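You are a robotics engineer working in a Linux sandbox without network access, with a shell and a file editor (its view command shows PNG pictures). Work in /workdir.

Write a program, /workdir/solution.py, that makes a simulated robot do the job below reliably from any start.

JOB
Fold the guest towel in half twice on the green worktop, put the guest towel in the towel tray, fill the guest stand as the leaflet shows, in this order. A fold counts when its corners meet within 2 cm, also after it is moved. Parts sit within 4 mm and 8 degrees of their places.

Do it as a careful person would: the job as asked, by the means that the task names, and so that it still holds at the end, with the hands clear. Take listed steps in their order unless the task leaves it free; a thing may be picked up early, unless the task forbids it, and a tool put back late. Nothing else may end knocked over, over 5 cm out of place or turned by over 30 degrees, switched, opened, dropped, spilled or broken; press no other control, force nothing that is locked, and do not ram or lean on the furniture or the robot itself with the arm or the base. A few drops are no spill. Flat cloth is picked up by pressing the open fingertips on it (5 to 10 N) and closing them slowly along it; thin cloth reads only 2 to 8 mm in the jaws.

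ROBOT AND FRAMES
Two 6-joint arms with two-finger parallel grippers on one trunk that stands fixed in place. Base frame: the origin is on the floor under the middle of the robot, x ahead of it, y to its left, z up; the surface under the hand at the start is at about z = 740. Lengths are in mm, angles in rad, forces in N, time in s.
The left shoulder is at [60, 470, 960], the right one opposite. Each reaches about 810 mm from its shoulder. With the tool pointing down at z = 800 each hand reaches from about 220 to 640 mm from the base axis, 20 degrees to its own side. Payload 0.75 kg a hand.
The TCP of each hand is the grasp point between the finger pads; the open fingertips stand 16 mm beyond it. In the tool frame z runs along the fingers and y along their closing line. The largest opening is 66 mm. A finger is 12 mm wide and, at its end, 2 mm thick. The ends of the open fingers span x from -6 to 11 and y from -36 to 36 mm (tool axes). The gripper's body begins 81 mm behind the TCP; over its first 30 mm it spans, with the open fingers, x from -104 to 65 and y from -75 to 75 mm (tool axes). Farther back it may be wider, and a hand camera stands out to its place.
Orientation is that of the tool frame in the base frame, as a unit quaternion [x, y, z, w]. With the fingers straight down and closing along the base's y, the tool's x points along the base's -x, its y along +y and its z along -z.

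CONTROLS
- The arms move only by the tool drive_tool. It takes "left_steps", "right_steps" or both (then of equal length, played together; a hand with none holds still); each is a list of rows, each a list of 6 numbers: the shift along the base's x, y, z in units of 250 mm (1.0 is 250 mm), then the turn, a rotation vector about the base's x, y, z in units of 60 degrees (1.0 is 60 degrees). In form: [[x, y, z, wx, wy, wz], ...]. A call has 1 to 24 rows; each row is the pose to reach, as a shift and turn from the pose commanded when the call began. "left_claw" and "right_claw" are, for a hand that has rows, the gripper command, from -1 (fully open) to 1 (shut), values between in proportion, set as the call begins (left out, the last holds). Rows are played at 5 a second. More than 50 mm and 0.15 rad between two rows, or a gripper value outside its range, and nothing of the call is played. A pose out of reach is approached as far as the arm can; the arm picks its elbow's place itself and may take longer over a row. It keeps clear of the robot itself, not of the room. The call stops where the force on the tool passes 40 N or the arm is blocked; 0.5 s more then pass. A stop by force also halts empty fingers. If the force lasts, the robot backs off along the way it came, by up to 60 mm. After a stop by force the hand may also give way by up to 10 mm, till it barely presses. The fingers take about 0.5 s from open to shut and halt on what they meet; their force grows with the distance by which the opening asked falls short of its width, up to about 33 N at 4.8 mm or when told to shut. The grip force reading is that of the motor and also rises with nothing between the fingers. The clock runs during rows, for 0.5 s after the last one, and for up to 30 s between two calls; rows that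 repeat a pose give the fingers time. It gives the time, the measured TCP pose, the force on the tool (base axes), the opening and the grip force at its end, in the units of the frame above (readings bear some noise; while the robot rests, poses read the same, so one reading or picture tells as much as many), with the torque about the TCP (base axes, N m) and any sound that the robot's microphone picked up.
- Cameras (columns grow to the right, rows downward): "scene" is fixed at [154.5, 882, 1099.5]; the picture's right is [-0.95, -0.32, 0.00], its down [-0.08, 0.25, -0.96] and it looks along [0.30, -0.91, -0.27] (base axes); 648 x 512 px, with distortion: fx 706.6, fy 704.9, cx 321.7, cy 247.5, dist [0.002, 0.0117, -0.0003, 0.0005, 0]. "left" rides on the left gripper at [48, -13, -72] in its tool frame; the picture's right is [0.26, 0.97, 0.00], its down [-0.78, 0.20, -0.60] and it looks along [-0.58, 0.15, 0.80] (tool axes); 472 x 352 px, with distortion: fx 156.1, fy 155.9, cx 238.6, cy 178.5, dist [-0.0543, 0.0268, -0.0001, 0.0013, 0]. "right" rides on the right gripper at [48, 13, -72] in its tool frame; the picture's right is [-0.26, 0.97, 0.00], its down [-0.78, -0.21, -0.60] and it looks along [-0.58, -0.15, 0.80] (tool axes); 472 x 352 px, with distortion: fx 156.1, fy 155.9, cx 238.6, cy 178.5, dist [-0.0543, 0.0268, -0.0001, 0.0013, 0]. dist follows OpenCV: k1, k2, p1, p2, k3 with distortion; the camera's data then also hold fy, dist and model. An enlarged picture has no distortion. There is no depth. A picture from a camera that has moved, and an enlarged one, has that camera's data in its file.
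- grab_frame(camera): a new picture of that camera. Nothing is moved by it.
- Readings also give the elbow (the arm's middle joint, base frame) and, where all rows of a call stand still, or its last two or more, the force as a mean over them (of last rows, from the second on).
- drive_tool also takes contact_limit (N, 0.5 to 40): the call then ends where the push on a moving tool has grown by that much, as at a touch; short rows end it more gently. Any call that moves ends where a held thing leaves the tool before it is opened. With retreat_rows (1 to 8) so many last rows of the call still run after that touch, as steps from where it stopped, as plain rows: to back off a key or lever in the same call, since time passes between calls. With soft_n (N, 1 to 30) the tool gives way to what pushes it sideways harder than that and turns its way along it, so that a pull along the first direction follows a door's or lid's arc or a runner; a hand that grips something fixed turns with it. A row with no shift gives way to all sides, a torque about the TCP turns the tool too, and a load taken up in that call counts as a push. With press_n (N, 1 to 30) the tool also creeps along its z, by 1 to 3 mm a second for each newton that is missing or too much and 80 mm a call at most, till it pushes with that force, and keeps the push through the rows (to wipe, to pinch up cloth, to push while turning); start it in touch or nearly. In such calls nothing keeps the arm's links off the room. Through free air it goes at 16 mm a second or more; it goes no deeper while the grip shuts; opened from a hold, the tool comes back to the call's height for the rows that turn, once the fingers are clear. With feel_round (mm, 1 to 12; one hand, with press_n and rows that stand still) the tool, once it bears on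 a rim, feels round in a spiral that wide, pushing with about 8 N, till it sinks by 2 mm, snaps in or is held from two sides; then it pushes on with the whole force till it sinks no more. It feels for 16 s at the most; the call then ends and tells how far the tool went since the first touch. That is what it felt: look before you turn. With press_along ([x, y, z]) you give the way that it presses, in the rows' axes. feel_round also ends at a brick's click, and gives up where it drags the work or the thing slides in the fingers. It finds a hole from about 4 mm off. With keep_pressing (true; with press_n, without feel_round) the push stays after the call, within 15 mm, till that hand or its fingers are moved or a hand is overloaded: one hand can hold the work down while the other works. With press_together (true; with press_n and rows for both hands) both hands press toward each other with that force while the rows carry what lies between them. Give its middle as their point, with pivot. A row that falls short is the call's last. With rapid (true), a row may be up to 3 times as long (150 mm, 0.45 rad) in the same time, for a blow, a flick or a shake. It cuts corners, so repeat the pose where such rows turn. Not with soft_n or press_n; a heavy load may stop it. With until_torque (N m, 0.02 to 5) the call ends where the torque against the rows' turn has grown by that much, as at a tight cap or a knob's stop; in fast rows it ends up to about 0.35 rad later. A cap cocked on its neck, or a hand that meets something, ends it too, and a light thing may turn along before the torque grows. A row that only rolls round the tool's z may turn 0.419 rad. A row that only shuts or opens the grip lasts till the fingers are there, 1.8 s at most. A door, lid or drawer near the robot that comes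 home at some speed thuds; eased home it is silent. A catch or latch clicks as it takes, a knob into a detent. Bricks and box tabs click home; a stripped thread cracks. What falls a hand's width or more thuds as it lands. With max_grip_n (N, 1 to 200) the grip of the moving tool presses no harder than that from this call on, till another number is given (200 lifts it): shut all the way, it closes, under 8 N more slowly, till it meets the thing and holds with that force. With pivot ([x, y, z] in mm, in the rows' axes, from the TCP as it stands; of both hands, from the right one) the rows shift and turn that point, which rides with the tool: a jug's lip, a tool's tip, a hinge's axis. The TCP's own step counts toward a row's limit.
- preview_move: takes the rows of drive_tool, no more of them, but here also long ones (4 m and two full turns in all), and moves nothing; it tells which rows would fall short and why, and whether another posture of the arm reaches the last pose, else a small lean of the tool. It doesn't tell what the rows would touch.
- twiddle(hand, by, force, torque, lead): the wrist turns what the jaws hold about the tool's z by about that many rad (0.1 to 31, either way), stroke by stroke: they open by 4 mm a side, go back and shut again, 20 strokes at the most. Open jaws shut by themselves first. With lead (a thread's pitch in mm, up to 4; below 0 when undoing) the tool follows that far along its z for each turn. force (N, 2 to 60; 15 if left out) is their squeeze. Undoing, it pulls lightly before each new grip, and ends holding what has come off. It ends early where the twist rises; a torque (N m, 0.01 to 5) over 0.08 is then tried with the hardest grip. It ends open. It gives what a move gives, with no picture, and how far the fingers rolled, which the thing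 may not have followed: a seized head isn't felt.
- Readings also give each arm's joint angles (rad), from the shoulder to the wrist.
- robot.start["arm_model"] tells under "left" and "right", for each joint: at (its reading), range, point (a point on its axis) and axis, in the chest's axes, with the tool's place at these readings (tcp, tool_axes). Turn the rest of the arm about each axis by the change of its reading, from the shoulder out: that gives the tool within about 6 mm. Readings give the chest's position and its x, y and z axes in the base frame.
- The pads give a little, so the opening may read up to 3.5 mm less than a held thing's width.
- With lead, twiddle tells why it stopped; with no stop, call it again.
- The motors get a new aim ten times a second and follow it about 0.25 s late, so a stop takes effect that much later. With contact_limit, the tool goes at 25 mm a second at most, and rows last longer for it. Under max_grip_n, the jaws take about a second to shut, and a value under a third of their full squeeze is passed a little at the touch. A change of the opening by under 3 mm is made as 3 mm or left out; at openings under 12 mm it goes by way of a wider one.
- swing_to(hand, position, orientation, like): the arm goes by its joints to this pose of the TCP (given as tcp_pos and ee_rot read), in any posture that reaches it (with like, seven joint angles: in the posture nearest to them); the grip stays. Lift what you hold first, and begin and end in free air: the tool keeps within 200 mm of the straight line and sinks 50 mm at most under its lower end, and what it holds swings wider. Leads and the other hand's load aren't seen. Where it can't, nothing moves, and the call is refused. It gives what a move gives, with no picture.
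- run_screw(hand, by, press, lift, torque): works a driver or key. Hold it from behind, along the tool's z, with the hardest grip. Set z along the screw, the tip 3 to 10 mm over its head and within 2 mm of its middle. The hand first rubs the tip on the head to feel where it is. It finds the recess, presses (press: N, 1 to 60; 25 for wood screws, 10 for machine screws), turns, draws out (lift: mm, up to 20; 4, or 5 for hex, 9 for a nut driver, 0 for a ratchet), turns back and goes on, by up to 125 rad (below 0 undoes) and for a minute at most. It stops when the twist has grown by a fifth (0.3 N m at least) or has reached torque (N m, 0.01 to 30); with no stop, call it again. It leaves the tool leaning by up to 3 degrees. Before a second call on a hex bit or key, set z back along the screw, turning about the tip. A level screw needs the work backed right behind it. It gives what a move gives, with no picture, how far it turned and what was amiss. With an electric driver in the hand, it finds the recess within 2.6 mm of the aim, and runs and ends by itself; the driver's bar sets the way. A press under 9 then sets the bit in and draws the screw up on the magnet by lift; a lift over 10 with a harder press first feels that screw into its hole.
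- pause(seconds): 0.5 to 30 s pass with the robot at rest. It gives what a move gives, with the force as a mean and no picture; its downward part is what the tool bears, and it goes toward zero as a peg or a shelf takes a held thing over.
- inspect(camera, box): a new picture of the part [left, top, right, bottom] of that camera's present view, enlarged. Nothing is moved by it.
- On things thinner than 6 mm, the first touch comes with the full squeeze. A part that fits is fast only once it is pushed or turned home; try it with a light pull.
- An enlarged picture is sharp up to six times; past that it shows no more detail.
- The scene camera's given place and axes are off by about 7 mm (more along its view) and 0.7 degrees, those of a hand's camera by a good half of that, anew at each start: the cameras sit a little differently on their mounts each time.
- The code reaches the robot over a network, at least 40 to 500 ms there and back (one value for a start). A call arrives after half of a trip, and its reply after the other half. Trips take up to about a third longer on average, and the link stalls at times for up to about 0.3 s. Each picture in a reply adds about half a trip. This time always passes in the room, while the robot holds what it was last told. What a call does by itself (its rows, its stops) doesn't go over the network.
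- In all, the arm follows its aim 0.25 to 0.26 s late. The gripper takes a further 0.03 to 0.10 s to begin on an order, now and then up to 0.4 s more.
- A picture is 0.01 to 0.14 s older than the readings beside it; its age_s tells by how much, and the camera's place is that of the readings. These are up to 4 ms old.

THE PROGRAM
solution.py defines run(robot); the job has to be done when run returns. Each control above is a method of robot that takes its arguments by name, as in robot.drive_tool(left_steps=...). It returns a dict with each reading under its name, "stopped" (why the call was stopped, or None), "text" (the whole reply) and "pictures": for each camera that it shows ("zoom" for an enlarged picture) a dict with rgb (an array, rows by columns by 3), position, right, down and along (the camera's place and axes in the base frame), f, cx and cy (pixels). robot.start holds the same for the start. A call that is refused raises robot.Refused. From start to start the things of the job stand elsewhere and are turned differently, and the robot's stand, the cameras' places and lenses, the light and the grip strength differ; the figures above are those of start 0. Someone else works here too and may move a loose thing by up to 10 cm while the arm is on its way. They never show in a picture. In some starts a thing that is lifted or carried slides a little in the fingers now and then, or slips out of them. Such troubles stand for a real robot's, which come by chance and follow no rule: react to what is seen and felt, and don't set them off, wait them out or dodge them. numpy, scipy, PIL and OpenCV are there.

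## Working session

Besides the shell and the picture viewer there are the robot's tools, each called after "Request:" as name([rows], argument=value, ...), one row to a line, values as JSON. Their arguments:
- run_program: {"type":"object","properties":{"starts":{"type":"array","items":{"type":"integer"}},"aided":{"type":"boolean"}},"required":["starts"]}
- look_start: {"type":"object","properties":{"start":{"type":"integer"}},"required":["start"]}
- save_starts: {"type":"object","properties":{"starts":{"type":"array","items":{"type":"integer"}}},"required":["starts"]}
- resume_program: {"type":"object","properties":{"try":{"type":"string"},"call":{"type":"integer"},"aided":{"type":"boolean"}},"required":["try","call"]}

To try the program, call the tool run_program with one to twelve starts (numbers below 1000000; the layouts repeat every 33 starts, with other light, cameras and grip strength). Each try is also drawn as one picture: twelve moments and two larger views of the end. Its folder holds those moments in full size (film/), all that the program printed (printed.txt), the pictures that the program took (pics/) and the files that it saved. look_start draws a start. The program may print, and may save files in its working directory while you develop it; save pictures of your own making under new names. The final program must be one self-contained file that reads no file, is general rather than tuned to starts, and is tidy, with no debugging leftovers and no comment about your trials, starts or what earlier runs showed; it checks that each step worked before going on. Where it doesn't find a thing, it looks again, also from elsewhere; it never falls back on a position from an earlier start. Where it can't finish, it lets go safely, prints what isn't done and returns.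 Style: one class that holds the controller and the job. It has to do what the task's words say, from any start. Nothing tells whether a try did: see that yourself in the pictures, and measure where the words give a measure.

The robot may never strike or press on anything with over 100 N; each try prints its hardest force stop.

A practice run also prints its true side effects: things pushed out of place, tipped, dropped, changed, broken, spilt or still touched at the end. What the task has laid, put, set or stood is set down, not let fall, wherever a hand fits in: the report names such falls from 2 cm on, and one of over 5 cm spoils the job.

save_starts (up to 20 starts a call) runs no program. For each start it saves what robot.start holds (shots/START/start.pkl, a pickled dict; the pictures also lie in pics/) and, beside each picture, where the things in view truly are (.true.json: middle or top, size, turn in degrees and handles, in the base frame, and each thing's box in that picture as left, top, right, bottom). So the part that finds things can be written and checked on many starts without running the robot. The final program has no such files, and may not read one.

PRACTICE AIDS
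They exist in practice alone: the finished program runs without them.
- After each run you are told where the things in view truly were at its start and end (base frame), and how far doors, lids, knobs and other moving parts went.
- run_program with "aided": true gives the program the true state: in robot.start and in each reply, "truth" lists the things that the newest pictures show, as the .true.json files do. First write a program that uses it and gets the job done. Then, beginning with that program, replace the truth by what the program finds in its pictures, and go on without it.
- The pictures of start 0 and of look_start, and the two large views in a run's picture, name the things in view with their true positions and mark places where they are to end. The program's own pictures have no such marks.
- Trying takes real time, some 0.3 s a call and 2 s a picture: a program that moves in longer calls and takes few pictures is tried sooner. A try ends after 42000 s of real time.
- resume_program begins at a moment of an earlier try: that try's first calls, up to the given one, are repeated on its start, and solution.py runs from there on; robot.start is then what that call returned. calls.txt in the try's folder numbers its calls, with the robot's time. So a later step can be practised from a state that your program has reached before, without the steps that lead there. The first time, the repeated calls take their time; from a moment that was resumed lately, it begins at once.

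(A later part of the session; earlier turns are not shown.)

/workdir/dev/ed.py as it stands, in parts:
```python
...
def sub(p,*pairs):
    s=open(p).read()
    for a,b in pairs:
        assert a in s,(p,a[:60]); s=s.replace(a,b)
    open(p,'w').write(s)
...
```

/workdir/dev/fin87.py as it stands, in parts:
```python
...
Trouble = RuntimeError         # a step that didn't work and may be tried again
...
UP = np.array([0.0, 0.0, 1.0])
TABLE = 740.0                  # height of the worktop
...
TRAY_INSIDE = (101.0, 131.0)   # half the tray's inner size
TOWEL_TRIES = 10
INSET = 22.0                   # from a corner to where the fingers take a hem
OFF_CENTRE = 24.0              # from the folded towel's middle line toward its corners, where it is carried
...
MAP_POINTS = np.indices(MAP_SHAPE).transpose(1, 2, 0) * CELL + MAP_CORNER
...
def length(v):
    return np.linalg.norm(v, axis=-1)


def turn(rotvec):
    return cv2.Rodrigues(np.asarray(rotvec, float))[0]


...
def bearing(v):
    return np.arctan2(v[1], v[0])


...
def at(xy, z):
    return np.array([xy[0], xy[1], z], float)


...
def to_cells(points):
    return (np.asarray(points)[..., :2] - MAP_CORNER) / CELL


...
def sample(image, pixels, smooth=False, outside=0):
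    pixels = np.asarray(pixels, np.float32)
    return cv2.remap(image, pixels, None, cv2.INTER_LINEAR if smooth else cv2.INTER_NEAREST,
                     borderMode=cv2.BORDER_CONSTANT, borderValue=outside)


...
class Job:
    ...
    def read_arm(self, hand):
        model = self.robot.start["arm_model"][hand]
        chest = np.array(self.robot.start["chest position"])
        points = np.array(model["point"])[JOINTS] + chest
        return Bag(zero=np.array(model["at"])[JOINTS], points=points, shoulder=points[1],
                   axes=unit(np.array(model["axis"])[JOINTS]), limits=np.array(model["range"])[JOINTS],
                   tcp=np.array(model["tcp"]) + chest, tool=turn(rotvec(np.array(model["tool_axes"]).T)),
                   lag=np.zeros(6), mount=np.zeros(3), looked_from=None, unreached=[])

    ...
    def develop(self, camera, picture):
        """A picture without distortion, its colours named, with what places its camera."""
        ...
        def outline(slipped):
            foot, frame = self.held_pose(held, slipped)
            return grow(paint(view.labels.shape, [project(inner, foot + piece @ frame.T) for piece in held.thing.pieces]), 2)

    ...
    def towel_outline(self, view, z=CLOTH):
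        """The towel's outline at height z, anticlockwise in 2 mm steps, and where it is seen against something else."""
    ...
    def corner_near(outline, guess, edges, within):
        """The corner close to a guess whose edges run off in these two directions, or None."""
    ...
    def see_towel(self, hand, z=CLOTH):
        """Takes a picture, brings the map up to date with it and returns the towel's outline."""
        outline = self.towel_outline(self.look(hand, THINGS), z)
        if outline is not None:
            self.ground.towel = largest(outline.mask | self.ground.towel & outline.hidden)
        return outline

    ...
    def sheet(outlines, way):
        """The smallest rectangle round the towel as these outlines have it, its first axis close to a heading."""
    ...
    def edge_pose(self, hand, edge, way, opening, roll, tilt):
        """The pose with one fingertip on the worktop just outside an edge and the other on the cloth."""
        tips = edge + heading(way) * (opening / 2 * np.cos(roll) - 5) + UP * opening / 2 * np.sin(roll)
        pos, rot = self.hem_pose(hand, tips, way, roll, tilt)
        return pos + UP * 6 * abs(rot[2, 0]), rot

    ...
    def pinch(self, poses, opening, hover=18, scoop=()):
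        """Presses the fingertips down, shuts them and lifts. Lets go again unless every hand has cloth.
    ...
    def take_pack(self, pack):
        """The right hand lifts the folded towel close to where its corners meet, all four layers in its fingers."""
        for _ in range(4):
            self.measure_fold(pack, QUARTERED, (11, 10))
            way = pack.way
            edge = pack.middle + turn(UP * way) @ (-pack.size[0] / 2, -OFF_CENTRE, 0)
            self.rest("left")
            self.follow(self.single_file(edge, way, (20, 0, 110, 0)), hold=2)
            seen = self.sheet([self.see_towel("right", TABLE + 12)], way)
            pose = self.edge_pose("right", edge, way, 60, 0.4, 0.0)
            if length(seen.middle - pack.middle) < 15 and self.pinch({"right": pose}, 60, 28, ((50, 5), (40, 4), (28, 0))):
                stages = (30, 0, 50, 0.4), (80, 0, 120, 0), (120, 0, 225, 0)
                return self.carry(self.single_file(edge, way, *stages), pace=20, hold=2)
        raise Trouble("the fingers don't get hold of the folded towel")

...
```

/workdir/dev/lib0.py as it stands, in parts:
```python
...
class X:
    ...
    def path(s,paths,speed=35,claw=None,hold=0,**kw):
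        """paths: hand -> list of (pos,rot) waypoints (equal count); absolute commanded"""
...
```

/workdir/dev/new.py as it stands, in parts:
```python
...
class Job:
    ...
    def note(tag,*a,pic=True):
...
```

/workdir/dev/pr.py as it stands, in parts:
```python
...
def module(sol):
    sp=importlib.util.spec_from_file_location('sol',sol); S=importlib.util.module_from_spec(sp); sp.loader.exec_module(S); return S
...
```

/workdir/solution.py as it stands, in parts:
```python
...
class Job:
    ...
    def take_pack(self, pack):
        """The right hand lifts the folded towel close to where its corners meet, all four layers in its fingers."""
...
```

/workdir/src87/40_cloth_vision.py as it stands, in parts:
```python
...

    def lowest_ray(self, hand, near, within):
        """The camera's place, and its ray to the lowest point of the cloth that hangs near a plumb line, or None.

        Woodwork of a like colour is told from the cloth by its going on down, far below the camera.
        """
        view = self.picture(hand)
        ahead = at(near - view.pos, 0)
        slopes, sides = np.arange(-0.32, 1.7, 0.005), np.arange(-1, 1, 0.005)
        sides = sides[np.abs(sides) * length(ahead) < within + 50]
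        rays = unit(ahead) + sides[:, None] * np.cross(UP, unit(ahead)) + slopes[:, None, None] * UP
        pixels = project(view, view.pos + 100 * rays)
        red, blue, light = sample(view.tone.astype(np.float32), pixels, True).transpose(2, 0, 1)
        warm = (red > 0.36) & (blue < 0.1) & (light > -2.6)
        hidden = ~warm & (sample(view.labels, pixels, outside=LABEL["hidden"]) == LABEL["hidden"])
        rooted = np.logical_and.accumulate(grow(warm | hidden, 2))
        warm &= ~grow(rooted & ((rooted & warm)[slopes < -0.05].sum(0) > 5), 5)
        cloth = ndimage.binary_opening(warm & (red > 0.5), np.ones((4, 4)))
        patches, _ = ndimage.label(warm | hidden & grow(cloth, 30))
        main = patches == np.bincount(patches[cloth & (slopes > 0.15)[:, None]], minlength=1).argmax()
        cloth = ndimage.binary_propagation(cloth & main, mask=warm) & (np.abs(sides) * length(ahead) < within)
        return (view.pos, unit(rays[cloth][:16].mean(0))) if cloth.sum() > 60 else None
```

View /workdir/view/lq1.png

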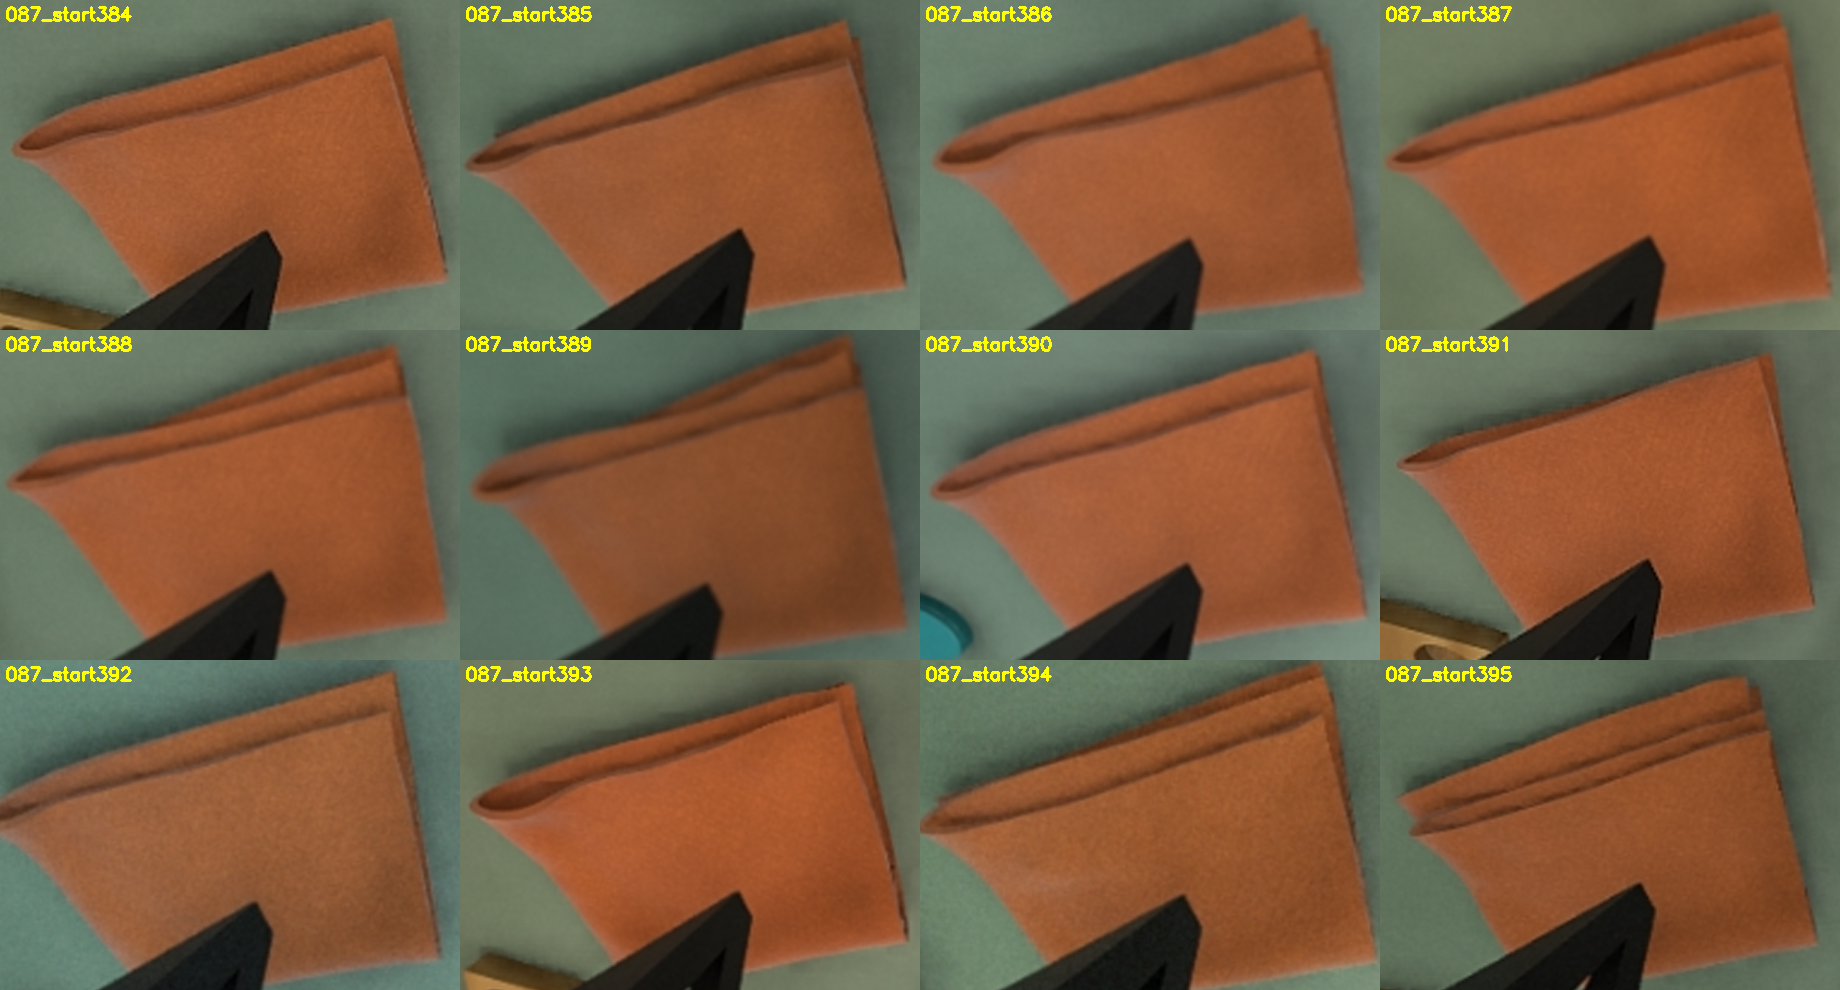

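View /workdir/view/lq2.png

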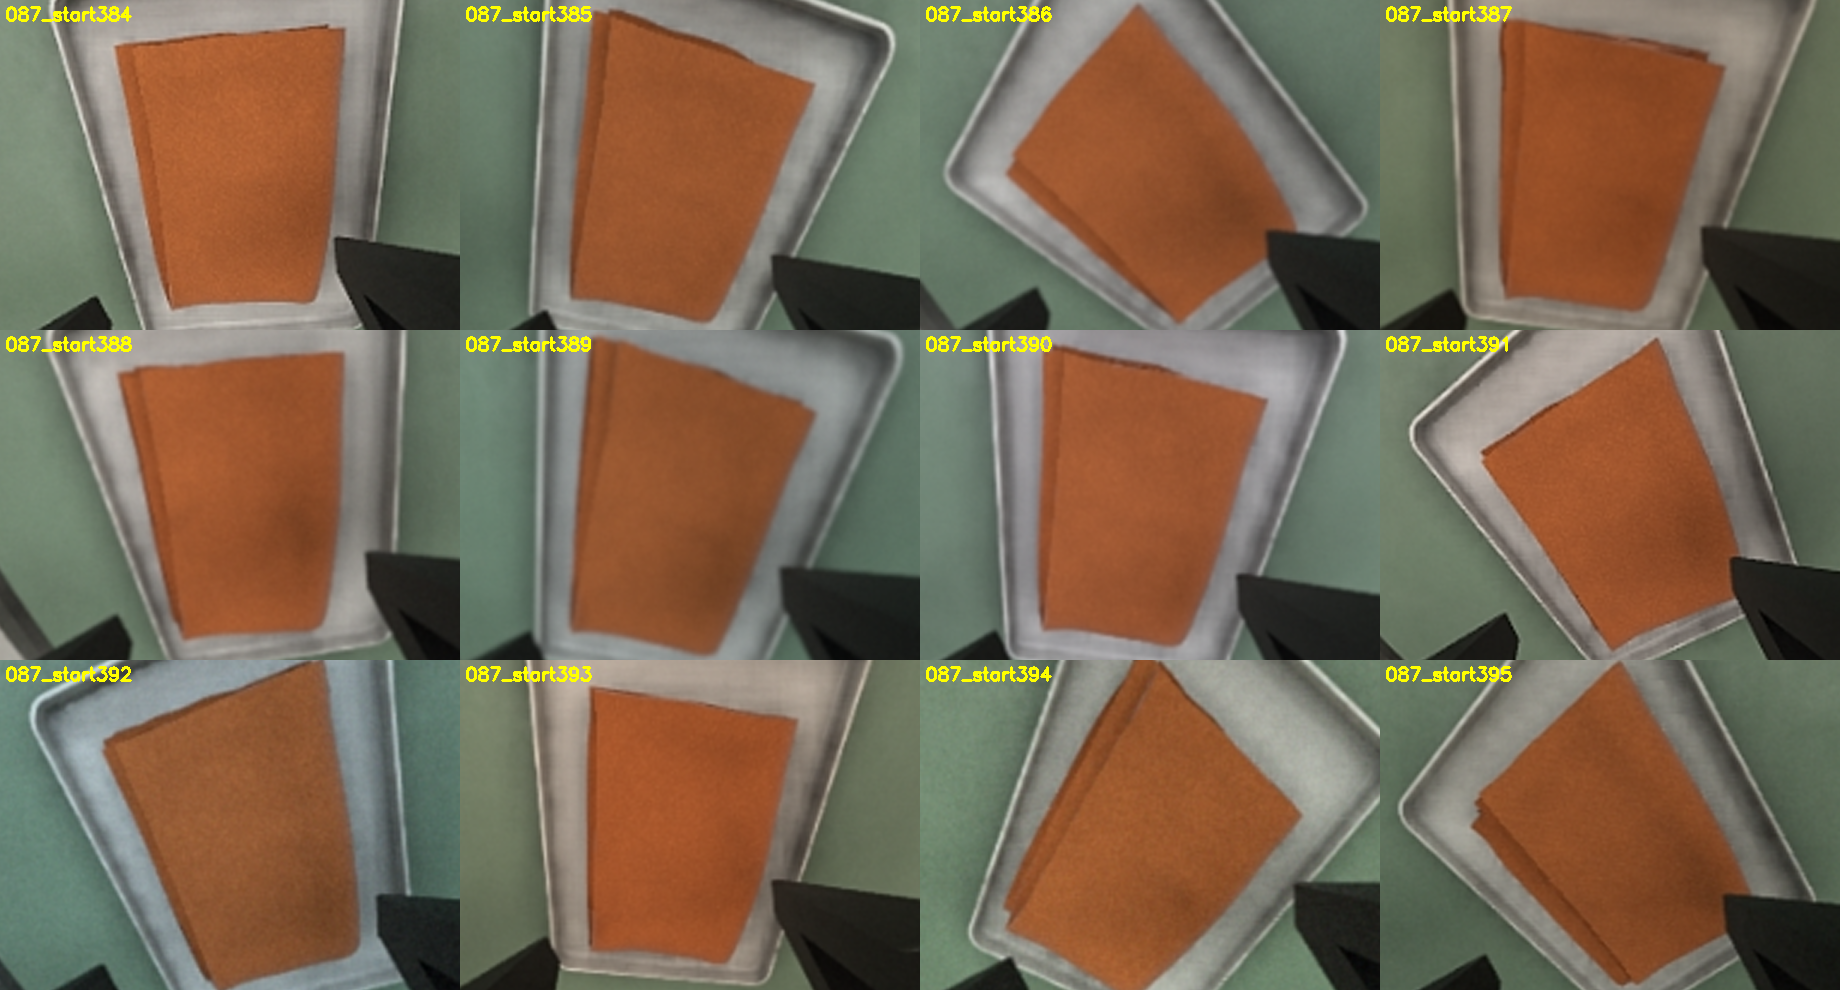

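```bash
cd /workdir; cat > dev/ls.py <<'E'
import sys,json,numpy as np,pickle,cv2
sys.path.insert(0,'/workdir/dev')
from pr import module
S=module('/workdir/dev/fin87.py')
P=pickle.load(open('/workdir/dev/lp.pkl','rb'))
class R: Refused=KeyError; start=pickle.load(open('/workdir/shots/0/start.pkl','rb'))
def load(f): return dict(json.load(open(f[:-3]+'json')),rgb=cv2.imread(f)[...,::-1].copy())
out={}
for run,fs in P.items():
    j=S.Job(R); j.state=R.start
    j.develop('right',load(f'/workdir/runs/{run}/pics/000_right.png'))
    v=j.develop('right',load(fs[1])); o=j.towel_outline(v,S.TABLE+12)
    way=S.bearing(v.rot[2])-np.pi/2+0.25
    pack=j.sheet([o],way); out[run]=(o,pack); print(run,round(way,2),round(pack.way,2),pack.size,((v.pos-pack.middle)@S.turn(S.UP*pack.way)))
pickle.dump(out,open('/workdir/dev/ls.pkl','wb'))
E
python3 dev/ls.py
```

```text
075_start198 0.58 0.56 [211.21 152.32] [-104.75  -78.01  204.  ]
075_start199 0.77 0.74 [204.93 149.27] [-96.37 -62.14 205.1 ]
075_start200 0.58 0.53 [214.65 161.24] [-105.44  -84.99  193.5 ]
075_start207 0.45 0.46 [221.82 145.79] [-106.3   -52.06  206.6 ]
075_start208 0.43 0.52 [437.33 159.2 ] [-213.54  -64.36  204.  ]
075_start209 0.71 0.67 [211.15 150.55] [-97.25 -68.33 203.5 ]
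075_start216 0.53 0.45 [382.83 153.93] [-176.47  -77.88  203.2 ]
075_start219 0.72 0.71 [219.32 158.14] [-109.64  -87.54  205.9 ]
075_start220 0.36 0.42 [216.67 153.32] [-114.62  -73.86  199.9 ]
075_start226 0.77 0.78 [207.22 142.9 ] [-104.2   -55.54  205.4 ]
075_start230 0.32 0.32 [213.14 150.52] [-104.39  -83.9   204.7 ]
076_start204 0.31 0.23 [206.6  149.23] [-95.17 -76.95 201.  ]
076_start211 0.47 0.36 [213.74 154.99] [-102.47  -75.85  207.  ]
076_start212 0.43 0.48 [226.43 146.35] [-116.48  -64.64  202.2 ]
076_start213 0.36 0.39 [226.17 144.68] [-114.15  -65.89  205.9 ]
076_start214 0.39 0.41 [228.51 148.07] [-121.15  -71.96  200.5 ]
076_start215 0.22 0.24 [210.62 142.18] [-105.88  -65.09  203.6 ]
076_start218 0.46 0.47 [218.18 146.94] [-107.7   -62.92  205.2 ]
076_start221 0.49 0.5 [217.55 148.49] [-107.97  -62.62  208.1 ]
076_start222 0.47 0.48 [213.78 151.03] [-100.02  -84.58  205.9 ]
076_start223 0.59 0.54 [200.65 152.63] [-93.09 -82.94 206.  ]
076_start228 0.4 0.46 [245.97 158.31] [-136.85  -67.75  196.  ]
076_start250 0.56 0.71 [441.09 169.67] [-221.82  -51.18  205.  ]
078_start330 0.63 0.62 [211.09 148.28] [-104.32  -72.25  205.3 ]
078_start331 0.74 0.66 [348.27 144.87] [-164.26  -63.6   207.8 ]
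078_start332 0.49 0.43 [220.01 162.45] [-105.1   -91.87  196.7 ]
078_start333 0.13 0.23 [227.56 145.86] [-118.91  -65.31  202.2 ]
078_start334 0.48 0.46 [218.24 151.16] [-109.12  -76.7   206.5 ]
078_start335 0.44 0.46 [207.51 146.69] [-109.93  -79.43  196.4 ]
078_start336 0.33 0.27 [208.74 150.85] [-95.13 -80.44 200.4 ]
078_start337 0.58 0.58 [373.76 144.11] [-187.84  -59.18  207.3 ]
078_start338 0.41 0.54 [226.72 154.35] [-124.46  -63.78  203.4 ]
078_start340 0.47 0.52 [424.38 149.48] [-218.34  -61.48  199.9 ]
078_start341 0.61 0.59 [220.93 152.3 ] [-109.05  -74.23  203.3 ]
079_start342 0.37 0.35 [219.93 151.91] [-112.94  -78.42  202.2 ]
079_start343 0.49 0.42 [206.09 150.38] [-95.29 -73.25 201.6 ]
079_start344 0.55 0.6 [215.8  144.45] [-114.83  -62.08  197.4 ]
079_start345 0.46 0.48 [225.47 148.18] [-113.49  -56.34  207.3 ]
079_start346 0.42 0.42 [215.25 149.87] [-103.25  -77.55  198.3 ]
079_start347 0.18 0.2 [216.9  149.44] [-108.94  -78.19  203.5 ]
079_start348 0.66 0.64 [425.6 179.6] [-208.5  -70.8  201.6]
079_start349 0.56 0.67 [401.2  154.06] [-203.2  -53.8  203.7]
079_start350 0.45 0.46 [212.87 145.79] [-107.69  -67.57  204.5 ]
079_start351 0.72 0.73 [226.55 165.26] [-118.24  -86.19  203.7 ]
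079_start352 0.38 0.44 [224.21 147.65] [-113.99  -66.63  196.5 ]
079_start353 0.6 0.6 [219.1  151.14] [-110.2   -67.49  209.  ]
082_start354 0.6 0.65 [233.62 158.17] [-117.84  -64.08  208.5 ]
082_start355 0.6 0.55 [201.64 154.8 ] [-96.04 -86.27 208.6 ]
082_start356 0.4 0.37 [222.53 162.52] [-116.53  -92.13  195.7 ]
082_start357 0.4 0.37 [228.44 152.54] [-121.96  -80.01  204.9 ]
082_start358 0.52 0.56 [214.75 147.71] [-111.35  -56.97  206.1 ]
082_start359 0.86 0.86 [225.39 153.37] [-114.46  -70.55  207.8 ]
082_start360 0.3 0.41 [236.7 155.6] [-129.44  -64.78  199.6 ]
082_start361 0.57 0.58 [224.79 158.55] [-116.51  -84.98  201.2 ]
082_start362 0.25 0.2 [206.71 160.03] [-99.43 -95.98 201.6 ]
082_start363 0.66 0.67 [219.43 151.03] [-116.32  -70.53  203.  ]
082_start381 0.5 0.41 [375.03 158.12] [-167.83  -79.73  201.5 ]
082_start382 0.48 0.53 [224.79 152.35] [-118.78  -65.41  203.7 ]
087_start384 0.68 0.7 [216.11 156.97] [-114.85  -82.55  206.8 ]
087_start385 0.39 0.43 [215.52 145.  ] [-117.33  -75.58  192.6 ]
087_start386 0.26 0.31 [215.7 148.1] [-106.26  -68.11  204.4 ]
087_start387 0.39 0.43 [220.15 153.51] [-113.89  -73.55  200.5 ]
087_start388 0.6 0.54 [212.32 156.06] [-99.04 -83.98 207.  ]
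087_start389 0.43 0.5 [224.8  164.56] [-122.46  -93.06  201.5 ]
087_start390 0.37 0.38 [217.26 148.18] [-112.46  -76.53  202.9 ]
087_start391 0.67 0.67 [196.79 140.65] [-94.69 -63.58 206.9 ]
087_start392 0.58 0.59 [232.97 154.76] [-117.37  -71.7   203.5 ]
087_start393 0.84 0.95 [217.08 145.47] [-117.93  -59.37  201.3 ]
087_start394 0.63 0.68 [232.07 165.3 ] [-119.21  -83.68  203.7 ]
087_start395 0.39 0.39 [211.13 160.83] [-111.52  -90.03  201.5 ]
```

```bash
cd /workdir; cat > dev/lt.py <<'E'
import sys,json,numpy as np,pickle,cv2
from scipy import ndimage
sys.path.insert(0,'/workdir/dev')
from fin87 import *
D=pickle.load(open('/workdir/dev/ls.pkl','rb')); P=pickle.load(open('/workdir/dev/lp.pkl','rb'))
ims=[]
for run,(o,pack) in D.items():
    c=json.load(open(P[run][1][:-3]+'json')); way=pack.way if pack.size[0]<240 else bearing(c['along'])-np.pi/2+0.25
    edges=turn(UP*way).T[:2]
    corner=Job.corner_near(o,at(c['position'],TABLE),edges,40)
    grid=np.dstack(np.meshgrid(np.arange(-10,90,0.5),np.arange(-15,60,0.5)))
    im=sample(o.shade,to_cells(corner+grid@edges)[...,::-1],True); im=np.clip((im-np.median(im))*400+140,0,255).astype(np.uint8); im=cv2.cvtColor(im,8)
    along,across=np.meshgrid(np.arange(16,50,2.0),np.arange(0,50.0))
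    slopes=np.arange(-0.2,0.21,0.04)
    shade=np.array([sample(o.shade,to_cells(corner+np.dstack([along,across+s*(along-24)])@edges)[...,::-1],True).mean(1) for s in slopes])
    rise=(shade[:,4:]-shade[:,:-4]); r=rise.max(0)
    pk=[i for i in np.nonzero((r==ndimage.maximum_filter1d(r,5))&(r>0.025))[0]]
    print(run,[(int(i+2),round(float(r[i]),2)) for i in pk])
    for i in pk: cv2.circle(im,(68,30+2*(i+2)),2,(0,0,255),-1)
    cv2.circle(im,(20,30),2,(0,255,0),-1); cv2.putText(im,run[-3:],(5,140),0,0.6,(0,255,255),2); ims.append(im)
while len(ims)%9: ims.append(np.zeros_like(ims[0]))
cv2.imwrite('/workdir/view/lt.png',np.vstack([np.hstack(ims[i:i+9]) for i in range(0,len(ims),9)]))
E
python3 dev/lt.py
```

```text
075_start198 [(2, 0.06), (10, 0.31)]
075_start199 [(2, 0.11)]
075_start200 [(12, 0.13), (20, 0.25)]
075_start207 [(2, 0.1), (13, 0.21)]
075_start208 [(4, 0.36), (31, 0.03), (35, 0.03)]
075_start209 [(2, 0.13), (18, 0.21)]
075_start216 [(2, 0.22), (17, 0.24)]
075_start219 [(2, 0.14), (13, 0.27)]
075_start220 [(2, 0.25), (18, 0.26)]
075_start226 [(2, 0.25), (13, 0.3)]
075_start230 [(2, 0.12), (14, 0.2)]
076_start204 [(5, 0.2), (14, 0.19)]
076_start211 [(10, 0.21), (19, 0.26)]
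076_start212 [(3, 0.23), (12, 0.37)]
076_start213 [(4, 0.28), (15, 0.27)]
076_start214 [(4, 0.34), (16, 0.23)]
076_start215 [(5, 0.26)]
076_start218 [(2, 0.1), (12, 0.24)]
076_start221 [(2, 0.15), (14, 0.24)]
076_start222 [(8, 0.36)]
076_start223 [(5, 0.27), (19, 0.27)]
076_start228 [(5, 0.23), (19, 0.26)]
076_start250 [(8, 0.35)]
078_start330 [(2, 0.18), (12, 0.4)]
078_start331 [(2, 0.21), (14, 0.26)]
078_start332 [(6, 0.3), (18, 0.33)]
078_start333 [(13, 0.17)]
078_start334 [(3, 0.22), (17, 0.15)]
078_start335 [(2, 0.15), (13, 0.21)]
078_start336 [(5, 0.2), (18, 0.14)]
078_start337 [(3, 0.29), (13, 0.28)]
078_start338 [(2, 0.24), (18, 0.21)]
078_start340 [(4, 0.34), (15, 0.31)]
078_start341 [(2, 0.19), (13, 0.21)]
079_start342 [(7, 0.14), (16, 0.22)]
079_start343 [(2, 0.04), (14, 0.15)]
079_start344 [(2, 0.11), (16, 0.27)]
079_start345 [(3, 0.28), (17, 0.22)]
079_start346 [(6, 0.26), (16, 0.25)]
079_start347 [(2, 0.19), (18, 0.3)]
079_start348 [(9, 0.39), (23, 0.04)]
079_start349 [(2, 0.21), (16, 0.33)]
079_start350 [(2, 0.13), (15, 0.2)]
079_start351 [(5, 0.31), (18, 0.29)]
079_start352 [(2, 0.22), (20, 0.23)]
079_start353 [(2, 0.17), (17, 0.23)]
082_start354 [(2, 0.14), (16, 0.24)]
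082_start355 [(10, 0.17), (22, 0.21)]
082_start356 [(2, 0.12), (16, 0.21)]
082_start357 [(2, 0.04), (15, 0.36)]
082_start358 [(4, 0.22), (14, 0.26)]
082_start359 [(4, 0.34)]
082_start360 [(17, 0.2)]
082_start361 [(2, 0.08), (16, 0.21)]
082_start362 [(5, 0.23)]
082_start363 [(2, 0.15), (12, 0.38)]
082_start381 [(2, 0.1), (16, 0.2)]
082_start382 [(2, 0.07), (12, 0.23)]
087_start384 [(2, 0.14), (15, 0.25)]
087_start385 [(2, 0.17), (14, 0.36)]
087_start386 [(2, 0.11), (20, 0.22)]
087_start387 [(6, 0.26), (19, 0.2)]
087_start388 [(6, 0.25), (20, 0.24)]
087_start389 [(6, 0.25), (20, 0.24)]
087_start390 [(2, 0.15), (15, 0.28)]
087_start391 [(2, 0.14)]
087_start392 [(2, 0.16), (14, 0.27)]
087_start393 [(8, 0.34), (19, 0.03)]
087_start394 [(6, 0.32), (21, 0.36)]
087_start395 [(2, 0.15), (16, 0.16), (25, 0.31)]
```

View /workdir/view/lt.png

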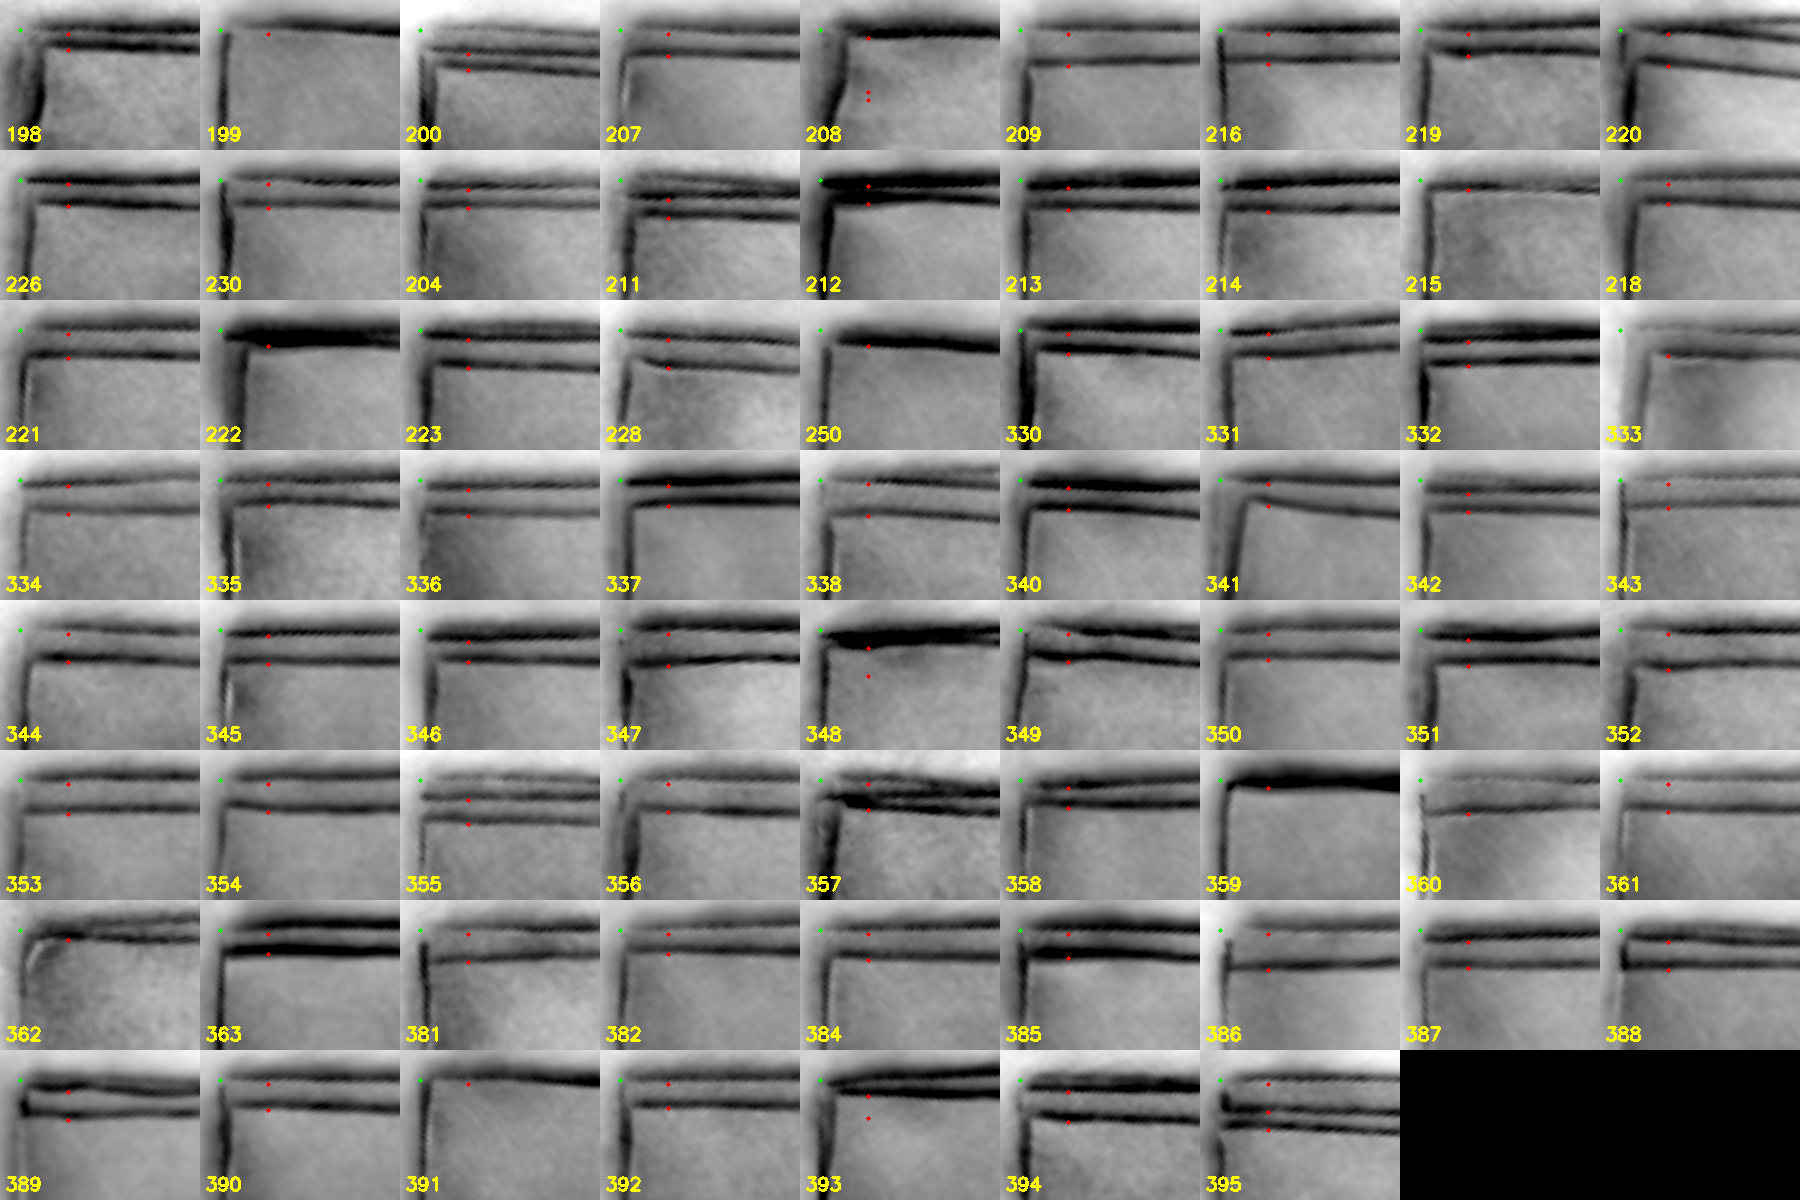

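```bash
cd /workdir; cat dev/ed.py; cat dev/final.sh; grep -n "extra_bite" src/*.py; diff -r src src87 && echo src-unchanged; cmp solution.py dev/fin87.py && echo same
```

```text
import os
os.chdir('/workdir/src')
def sub(p,*pairs):
    s=open(p).read()
    for a,b in pairs:
        assert a in s,(p,a[:60]); s=s.replace(a,b)
    open(p,'w').write(s)
def cut(p,a,b,new):
    s=open(p).read(); i=s.index(a); k=s.index(b,i) if b else len(s); open(p,'w').write(s[:i]+new+s[k:])
#!/bin/bash
cd /workdir; cat src/[0-9]*.py | grep -v '# DEBUG$' > solution.py; python3 -c "import ast;ast.parse(open('/workdir/solution.py').read())"; grep -n 'note(\|debug\|fitted\|robot.log' solution.py
src/10_motion.py:19:        self.extra_bite = 0.0  # how much more cloth than usual the fingers take for the second fold
src/60_towel.py:470:        bite = np.interp(self.width("right"), (5.3, 6.5, 8.2, 9.5), (23, 33, 33, 27)) + self.extra_bite
src/60_towel.py:481:            self.extra_bite = np.clip(self.extra_bite + 0.12 * jut @ ahead, 0, 5)
src-unchanged
same
```

```bash
cd /workdir/dev; cat > _e.py <<'E'
from ed import *
sub('40_cloth_vision.py',('''    def lowest_ray(self''','''    def setback(self, outline, pack):
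        """How far the top layer's corner lies inside the folded towel's outline: from the hems and from the open side.

        Each layer's edge shows as a dark line, and the innermost one is that of the top layer.
        """
        edges = turn(UP * pack.way).T[:2]
        corner = self.corner_near(outline, pack.middle - pack.size / 2 @ edges, edges, 40)
        if corner is None:
            raise Trouble("the folded towel's corner doesn't lie flat")
        along, across = np.meshgrid(np.arange(16, 50, 2.0), np.arange(50.0))
        strips = np.array([np.dstack([across + slope * (along - 24), along]) for slope in np.linspace(-0.2, 0.2, 11)])
        steps = []
        for axes in (edges, edges[::-1]):
            shade = np.array([sample(outline.shade, cells[..., ::-1], True).mean(1) for cells in to_cells(corner + strips @ axes)])
            rise = (shade[:, 4:] - shade[:, :-4]).max(0)
            steps.append(np.flatnonzero((rise == ndimage.maximum_filter1d(rise, 5)) & (rise > 0.1)).max(initial=0))
        return np.array(steps)

    def lowest_ray(self'''))
E
python3 _e.py; cat ../src/[0-9]*.py | grep -v '# DEBUG$' > cand.py
cat > lu.py <<'E'
import sys,json,numpy as np,pickle
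from cand import *
D=pickle.load(open('/workdir/dev/ls.pkl','rb')); P=pickle.load(open('/workdir/dev/lp.pkl','rb'))
j=Job.__new__(Job); res=[]
for run,(o,pack) in D.items():
    if pack.size[0]>240:
        c=json.load(open(P[run][1][:-3]+'json')); o.mask&=length(MAP_POINTS-c['position'][:2])<270; pack=j.sheet([o],pack.way)
    s=j.setback(o,pack); res.append((round(float(length(s)),1),run[-3:],s.tolist()))
print(sorted(res))
E
python3 lu.py; grep -h "jut\|TROUBLE\|pinched" ../runs/076_start2{11,23,28}/printed.txt ../runs/075_start200/printed.txt | cut -c1-200
```

```text
[(1.0, '391', [1, 0]), (2.0, '199', [2, 0]), (2.8, '359', [2, 2]), (3.0, '362', [0, 3]), (5.8, '215', [5, 3]), (7.2, '250', [4, 6]), (7.3, '348', [2, 7]), (8.5, '393', [6, 6]), (10.0, '363', [1, 10]), (10.2, '382', [2, 10]), (10.8, '212', [4, 10]), (11.0, '207', [0, 11]), (11.2, '208', [11, 2]), (11.7, '219', [4, 11]), (11.7, '330', [6, 10]), (11.7, '335', [4, 11]), (12.0, '204', [0, 12]), (12.0, '221', [1, 12]), (12.0, '358', [1, 12]), (12.1, '337', [5, 11]), (12.2, '218', [7, 10]), (12.2, '343', [2, 12]), (12.2, '385', [2, 12]), (12.5, '222', [11, 6]), (12.5, '226', [6, 11]), (12.6, '392', [4, 12]), (13.0, '230', [5, 12]), (13.0, '331', [5, 12]), (13.0, '350', [1, 13]), (13.3, '213', [3, 13]), (13.3, '340', [3, 13]), (13.3, '384', [3, 13]), (13.6, '198', [11, 8]), (13.6, '390', [4, 13]), (14.0, '214', [0, 14]), (14.0, '216', [1, 14]), (14.0, '354', [1, 14]), (14.0, '361', [0, 14]), (14.1, '349', [2, 14]), (14.3, '342', [3, 14]), (14.3, '344', [3, 14]), (14.3, '381', [3, 14]), (14.9, '341', [10, 11]), (15.0, '334', [0, 15]), (15.0, '353', [0, 15]), (15.1, '345', [2, 15]), (15.1, '360', [2, 15]), (15.3, '357', [8, 13]), (15.7, '346', [7, 14]), (16.0, '336', [0, 16]), (16.1, '332', [2, 16]), (16.1, '356',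 [8, 14]), (16.5, '209', [4, 16]), (16.5, '347', [4, 16]), (16.8, '338', [5, 16]), (17.0, '333', [13, 11]), (17.0, '387', [0, 17]), (17.5, '220', [7, 16]), (17.5, '223', [4, 17]), (17.5, '228', [4, 17]), (17.5, '351', [7, 16]), (18.0, '211', [6, 17]), (18.0, '386', [0, 18]), (18.0, '388', [0, 18]), (18.0, '389', [0, 18]), (19.0, '352', [6, 18]), (19.2, '394', [3, 19]), (19.3, '200', [7, 18]), (20.0, '355', [0, 20]), (23.0, '395', [0, 23])]
```

```bash
cd /workdir/dev; grep -c "def setback" ../src/40_cloth_vision.py; cat > _e.py <<'E'
from ed import *
sub('00_head.py',('''TOWEL_TRIES = 10
''','''TOWEL_TRIES = 12
CORNER_GAP = 18.0              # corners that look this far apart may not meet within 2 cm
'''))
sub('60_towel.py',('''np.clip(self.extra_bite + 0.12 * jut @ ahead, 0, 5)''','''np.clip(self.extra_bite + 0.12 * jut @ ahead, min(self.extra_bite, 0), 5)'''),
('''            seen = self.sheet([self.see_towel("right", TABLE + 12)], way)
            self.note("close", pic=None)  # DEBUG
            pose = self.edge_pose("right", edge, way, 60, 0.4, 0.0)
            if length(seen.middle - pack.middle) < 15 and self.pinch({"right": pose}, 60, 28, ((50, 5), (40, 4), (28, 0))):
''','''            outline = self.see_towel("right", TABLE + 12)
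            seen = self.sheet([outline], way)
            self.note("close", pic=None)  # DEBUG
            if length(seen.middle - pack.middle) >= 15:
                continue
            setback = self.setback(outline, seen)
            if length(setback) >= CORNER_GAP:
                self.extra_bite = max(self.extra_bite - 0.1 * setback[1], -5)
                raise Trouble("the towel's top corner falls short")
            if self.pinch({"right": self.edge_pose("right", edge, way, 60, 0.4, 0.0)}, 60, 28, ((50, 5), (40, 4), (28, 0))):
'''))
E
python3 _e.py; ./final.sh; python3 un.py; cd ..; diff dev/fin87.py solution.py; awk 'length>132' solution.py | wc -l; awk '{ if (length>m) m=length } END {print m}' dev/fin87.py solution.py
```

```text
1
once: ['__init__'] []
23c23,24
< TOWEL_TRIES = 10
---
> TOWEL_TRIES = 12
> CORNER_GAP = 18.0              # corners that look this far apart may not meet within 2 cm
1183a1185,1202
>     def setback(self, outline, pack):
>         """How far the top layer's corner lies inside the folded towel's outline: from the hems and from the open side.
> 
>         Each layer's edge shows as a dark line, and the innermost one is that of the top layer.
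>         """
>         edges = turn(UP * pack.way).T[:2]
>         corner = self.corner_near(outline, pack.middle - pack.size / 2 @ edges, edges, 40)
>         if corner is None:
>             raise Trouble("the folded towel's corner doesn't lie flat")
>         along, across = np.meshgrid(np.arange(16, 50, 2.0), np.arange(50.0))
>         strips = np.array([np.dstack([across + slope * (along - 24), along]) for slope in np.linspace(-0.2, 0.2, 11)])
>         steps = []
>         for axes in (edges, edges[::-1]):
>             shade = np.array([sample(outline.shade, cells[..., ::-1], True).mean(1) for cells in to_cells(corner + strips @ axes)])
>             rise = (shade[:, 4:] - shade[:, :-4]).max(0)
>             steps.append(np.flatnonzero((rise == ndimage.maximum_filter1d(rise, 5)) & (rise > 0.1)).max(initial=0))
>         return np.array(steps)
> 
2006c2025
<             self.extra_bite = np.clip(self.extra_bite + 0.12 * jut @ ahead, 0, 5)
---
>             self.extra_bite = np.clip(self.extra_bite + 0.12 * jut @ ahead, min(self.extra_bite, 0), 5)
2035,2037c2054,2062
<             seen = self.sheet([self.see_towel("right", TABLE + 12)], way)
<             pose = self.edge_pose("right", edge, way, 60, 0.4, 0.0)
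<             if length(seen.middle - pack.middle) < 15 and self.pinch({"right": pose}, 60, 28, ((50, 5), (40, 4), (28, 0))):
---
>             outline = self.see_towel("right", TABLE + 12)
>             seen = self.sheet([outline], way)
>             if length(seen.middle - pack.middle) >= 15:
>                 continue
>             setback = self.setback(outline, seen)
>             if length(setback) >= CORNER_GAP:
>                 self.extra_bite = max(self.extra_bite - 0.1 * setback[1], -5)
>                 raise Trouble("the towel's top corner falls short")
>             if self.pinch({"right": self.edge_pose("right", edge, way, 60, 0.4, 0.0)}, 60, 28, ((50, 5), (40, 4), (28, 0))):
0
131
```

```bash
cd /workdir/dev; cp ../solution.py fin88.py; rm -rf ../src88; cp -r ../src ../src88; cat > lv.py <<'E'
import pickle,numpy as np
from fin88 import *
D=pickle.load(open('/workdir/dev/ls.pkl','rb'))
class R: Refused=KeyError; start=pickle.load(open('/workdir/shots/0/start.pkl','rb'))
for run in('087_start384','087_start386','087_start395'):
    o,pack=D[run]; j=Job(R); j.state=R.start
    j.measure_fold=j.rest=j.follow=lambda *a,**k:None; j.see_towel=lambda *a:o; j.pinch=lambda *a:True; j.carry=lambda *a,**k:'carried'
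    try: print(run,j.take_pack(pack))
    except Trouble as t: print(run,t,j.extra_bite)
E
python3 lv.py; grep -c "CORNER_GAP" ../solution.py
```

```text
087_start384 carried
087_start386 the towel's top corner falls short -1.8
087_start395 the towel's top corner falls short -2.3000000000000003
2
```

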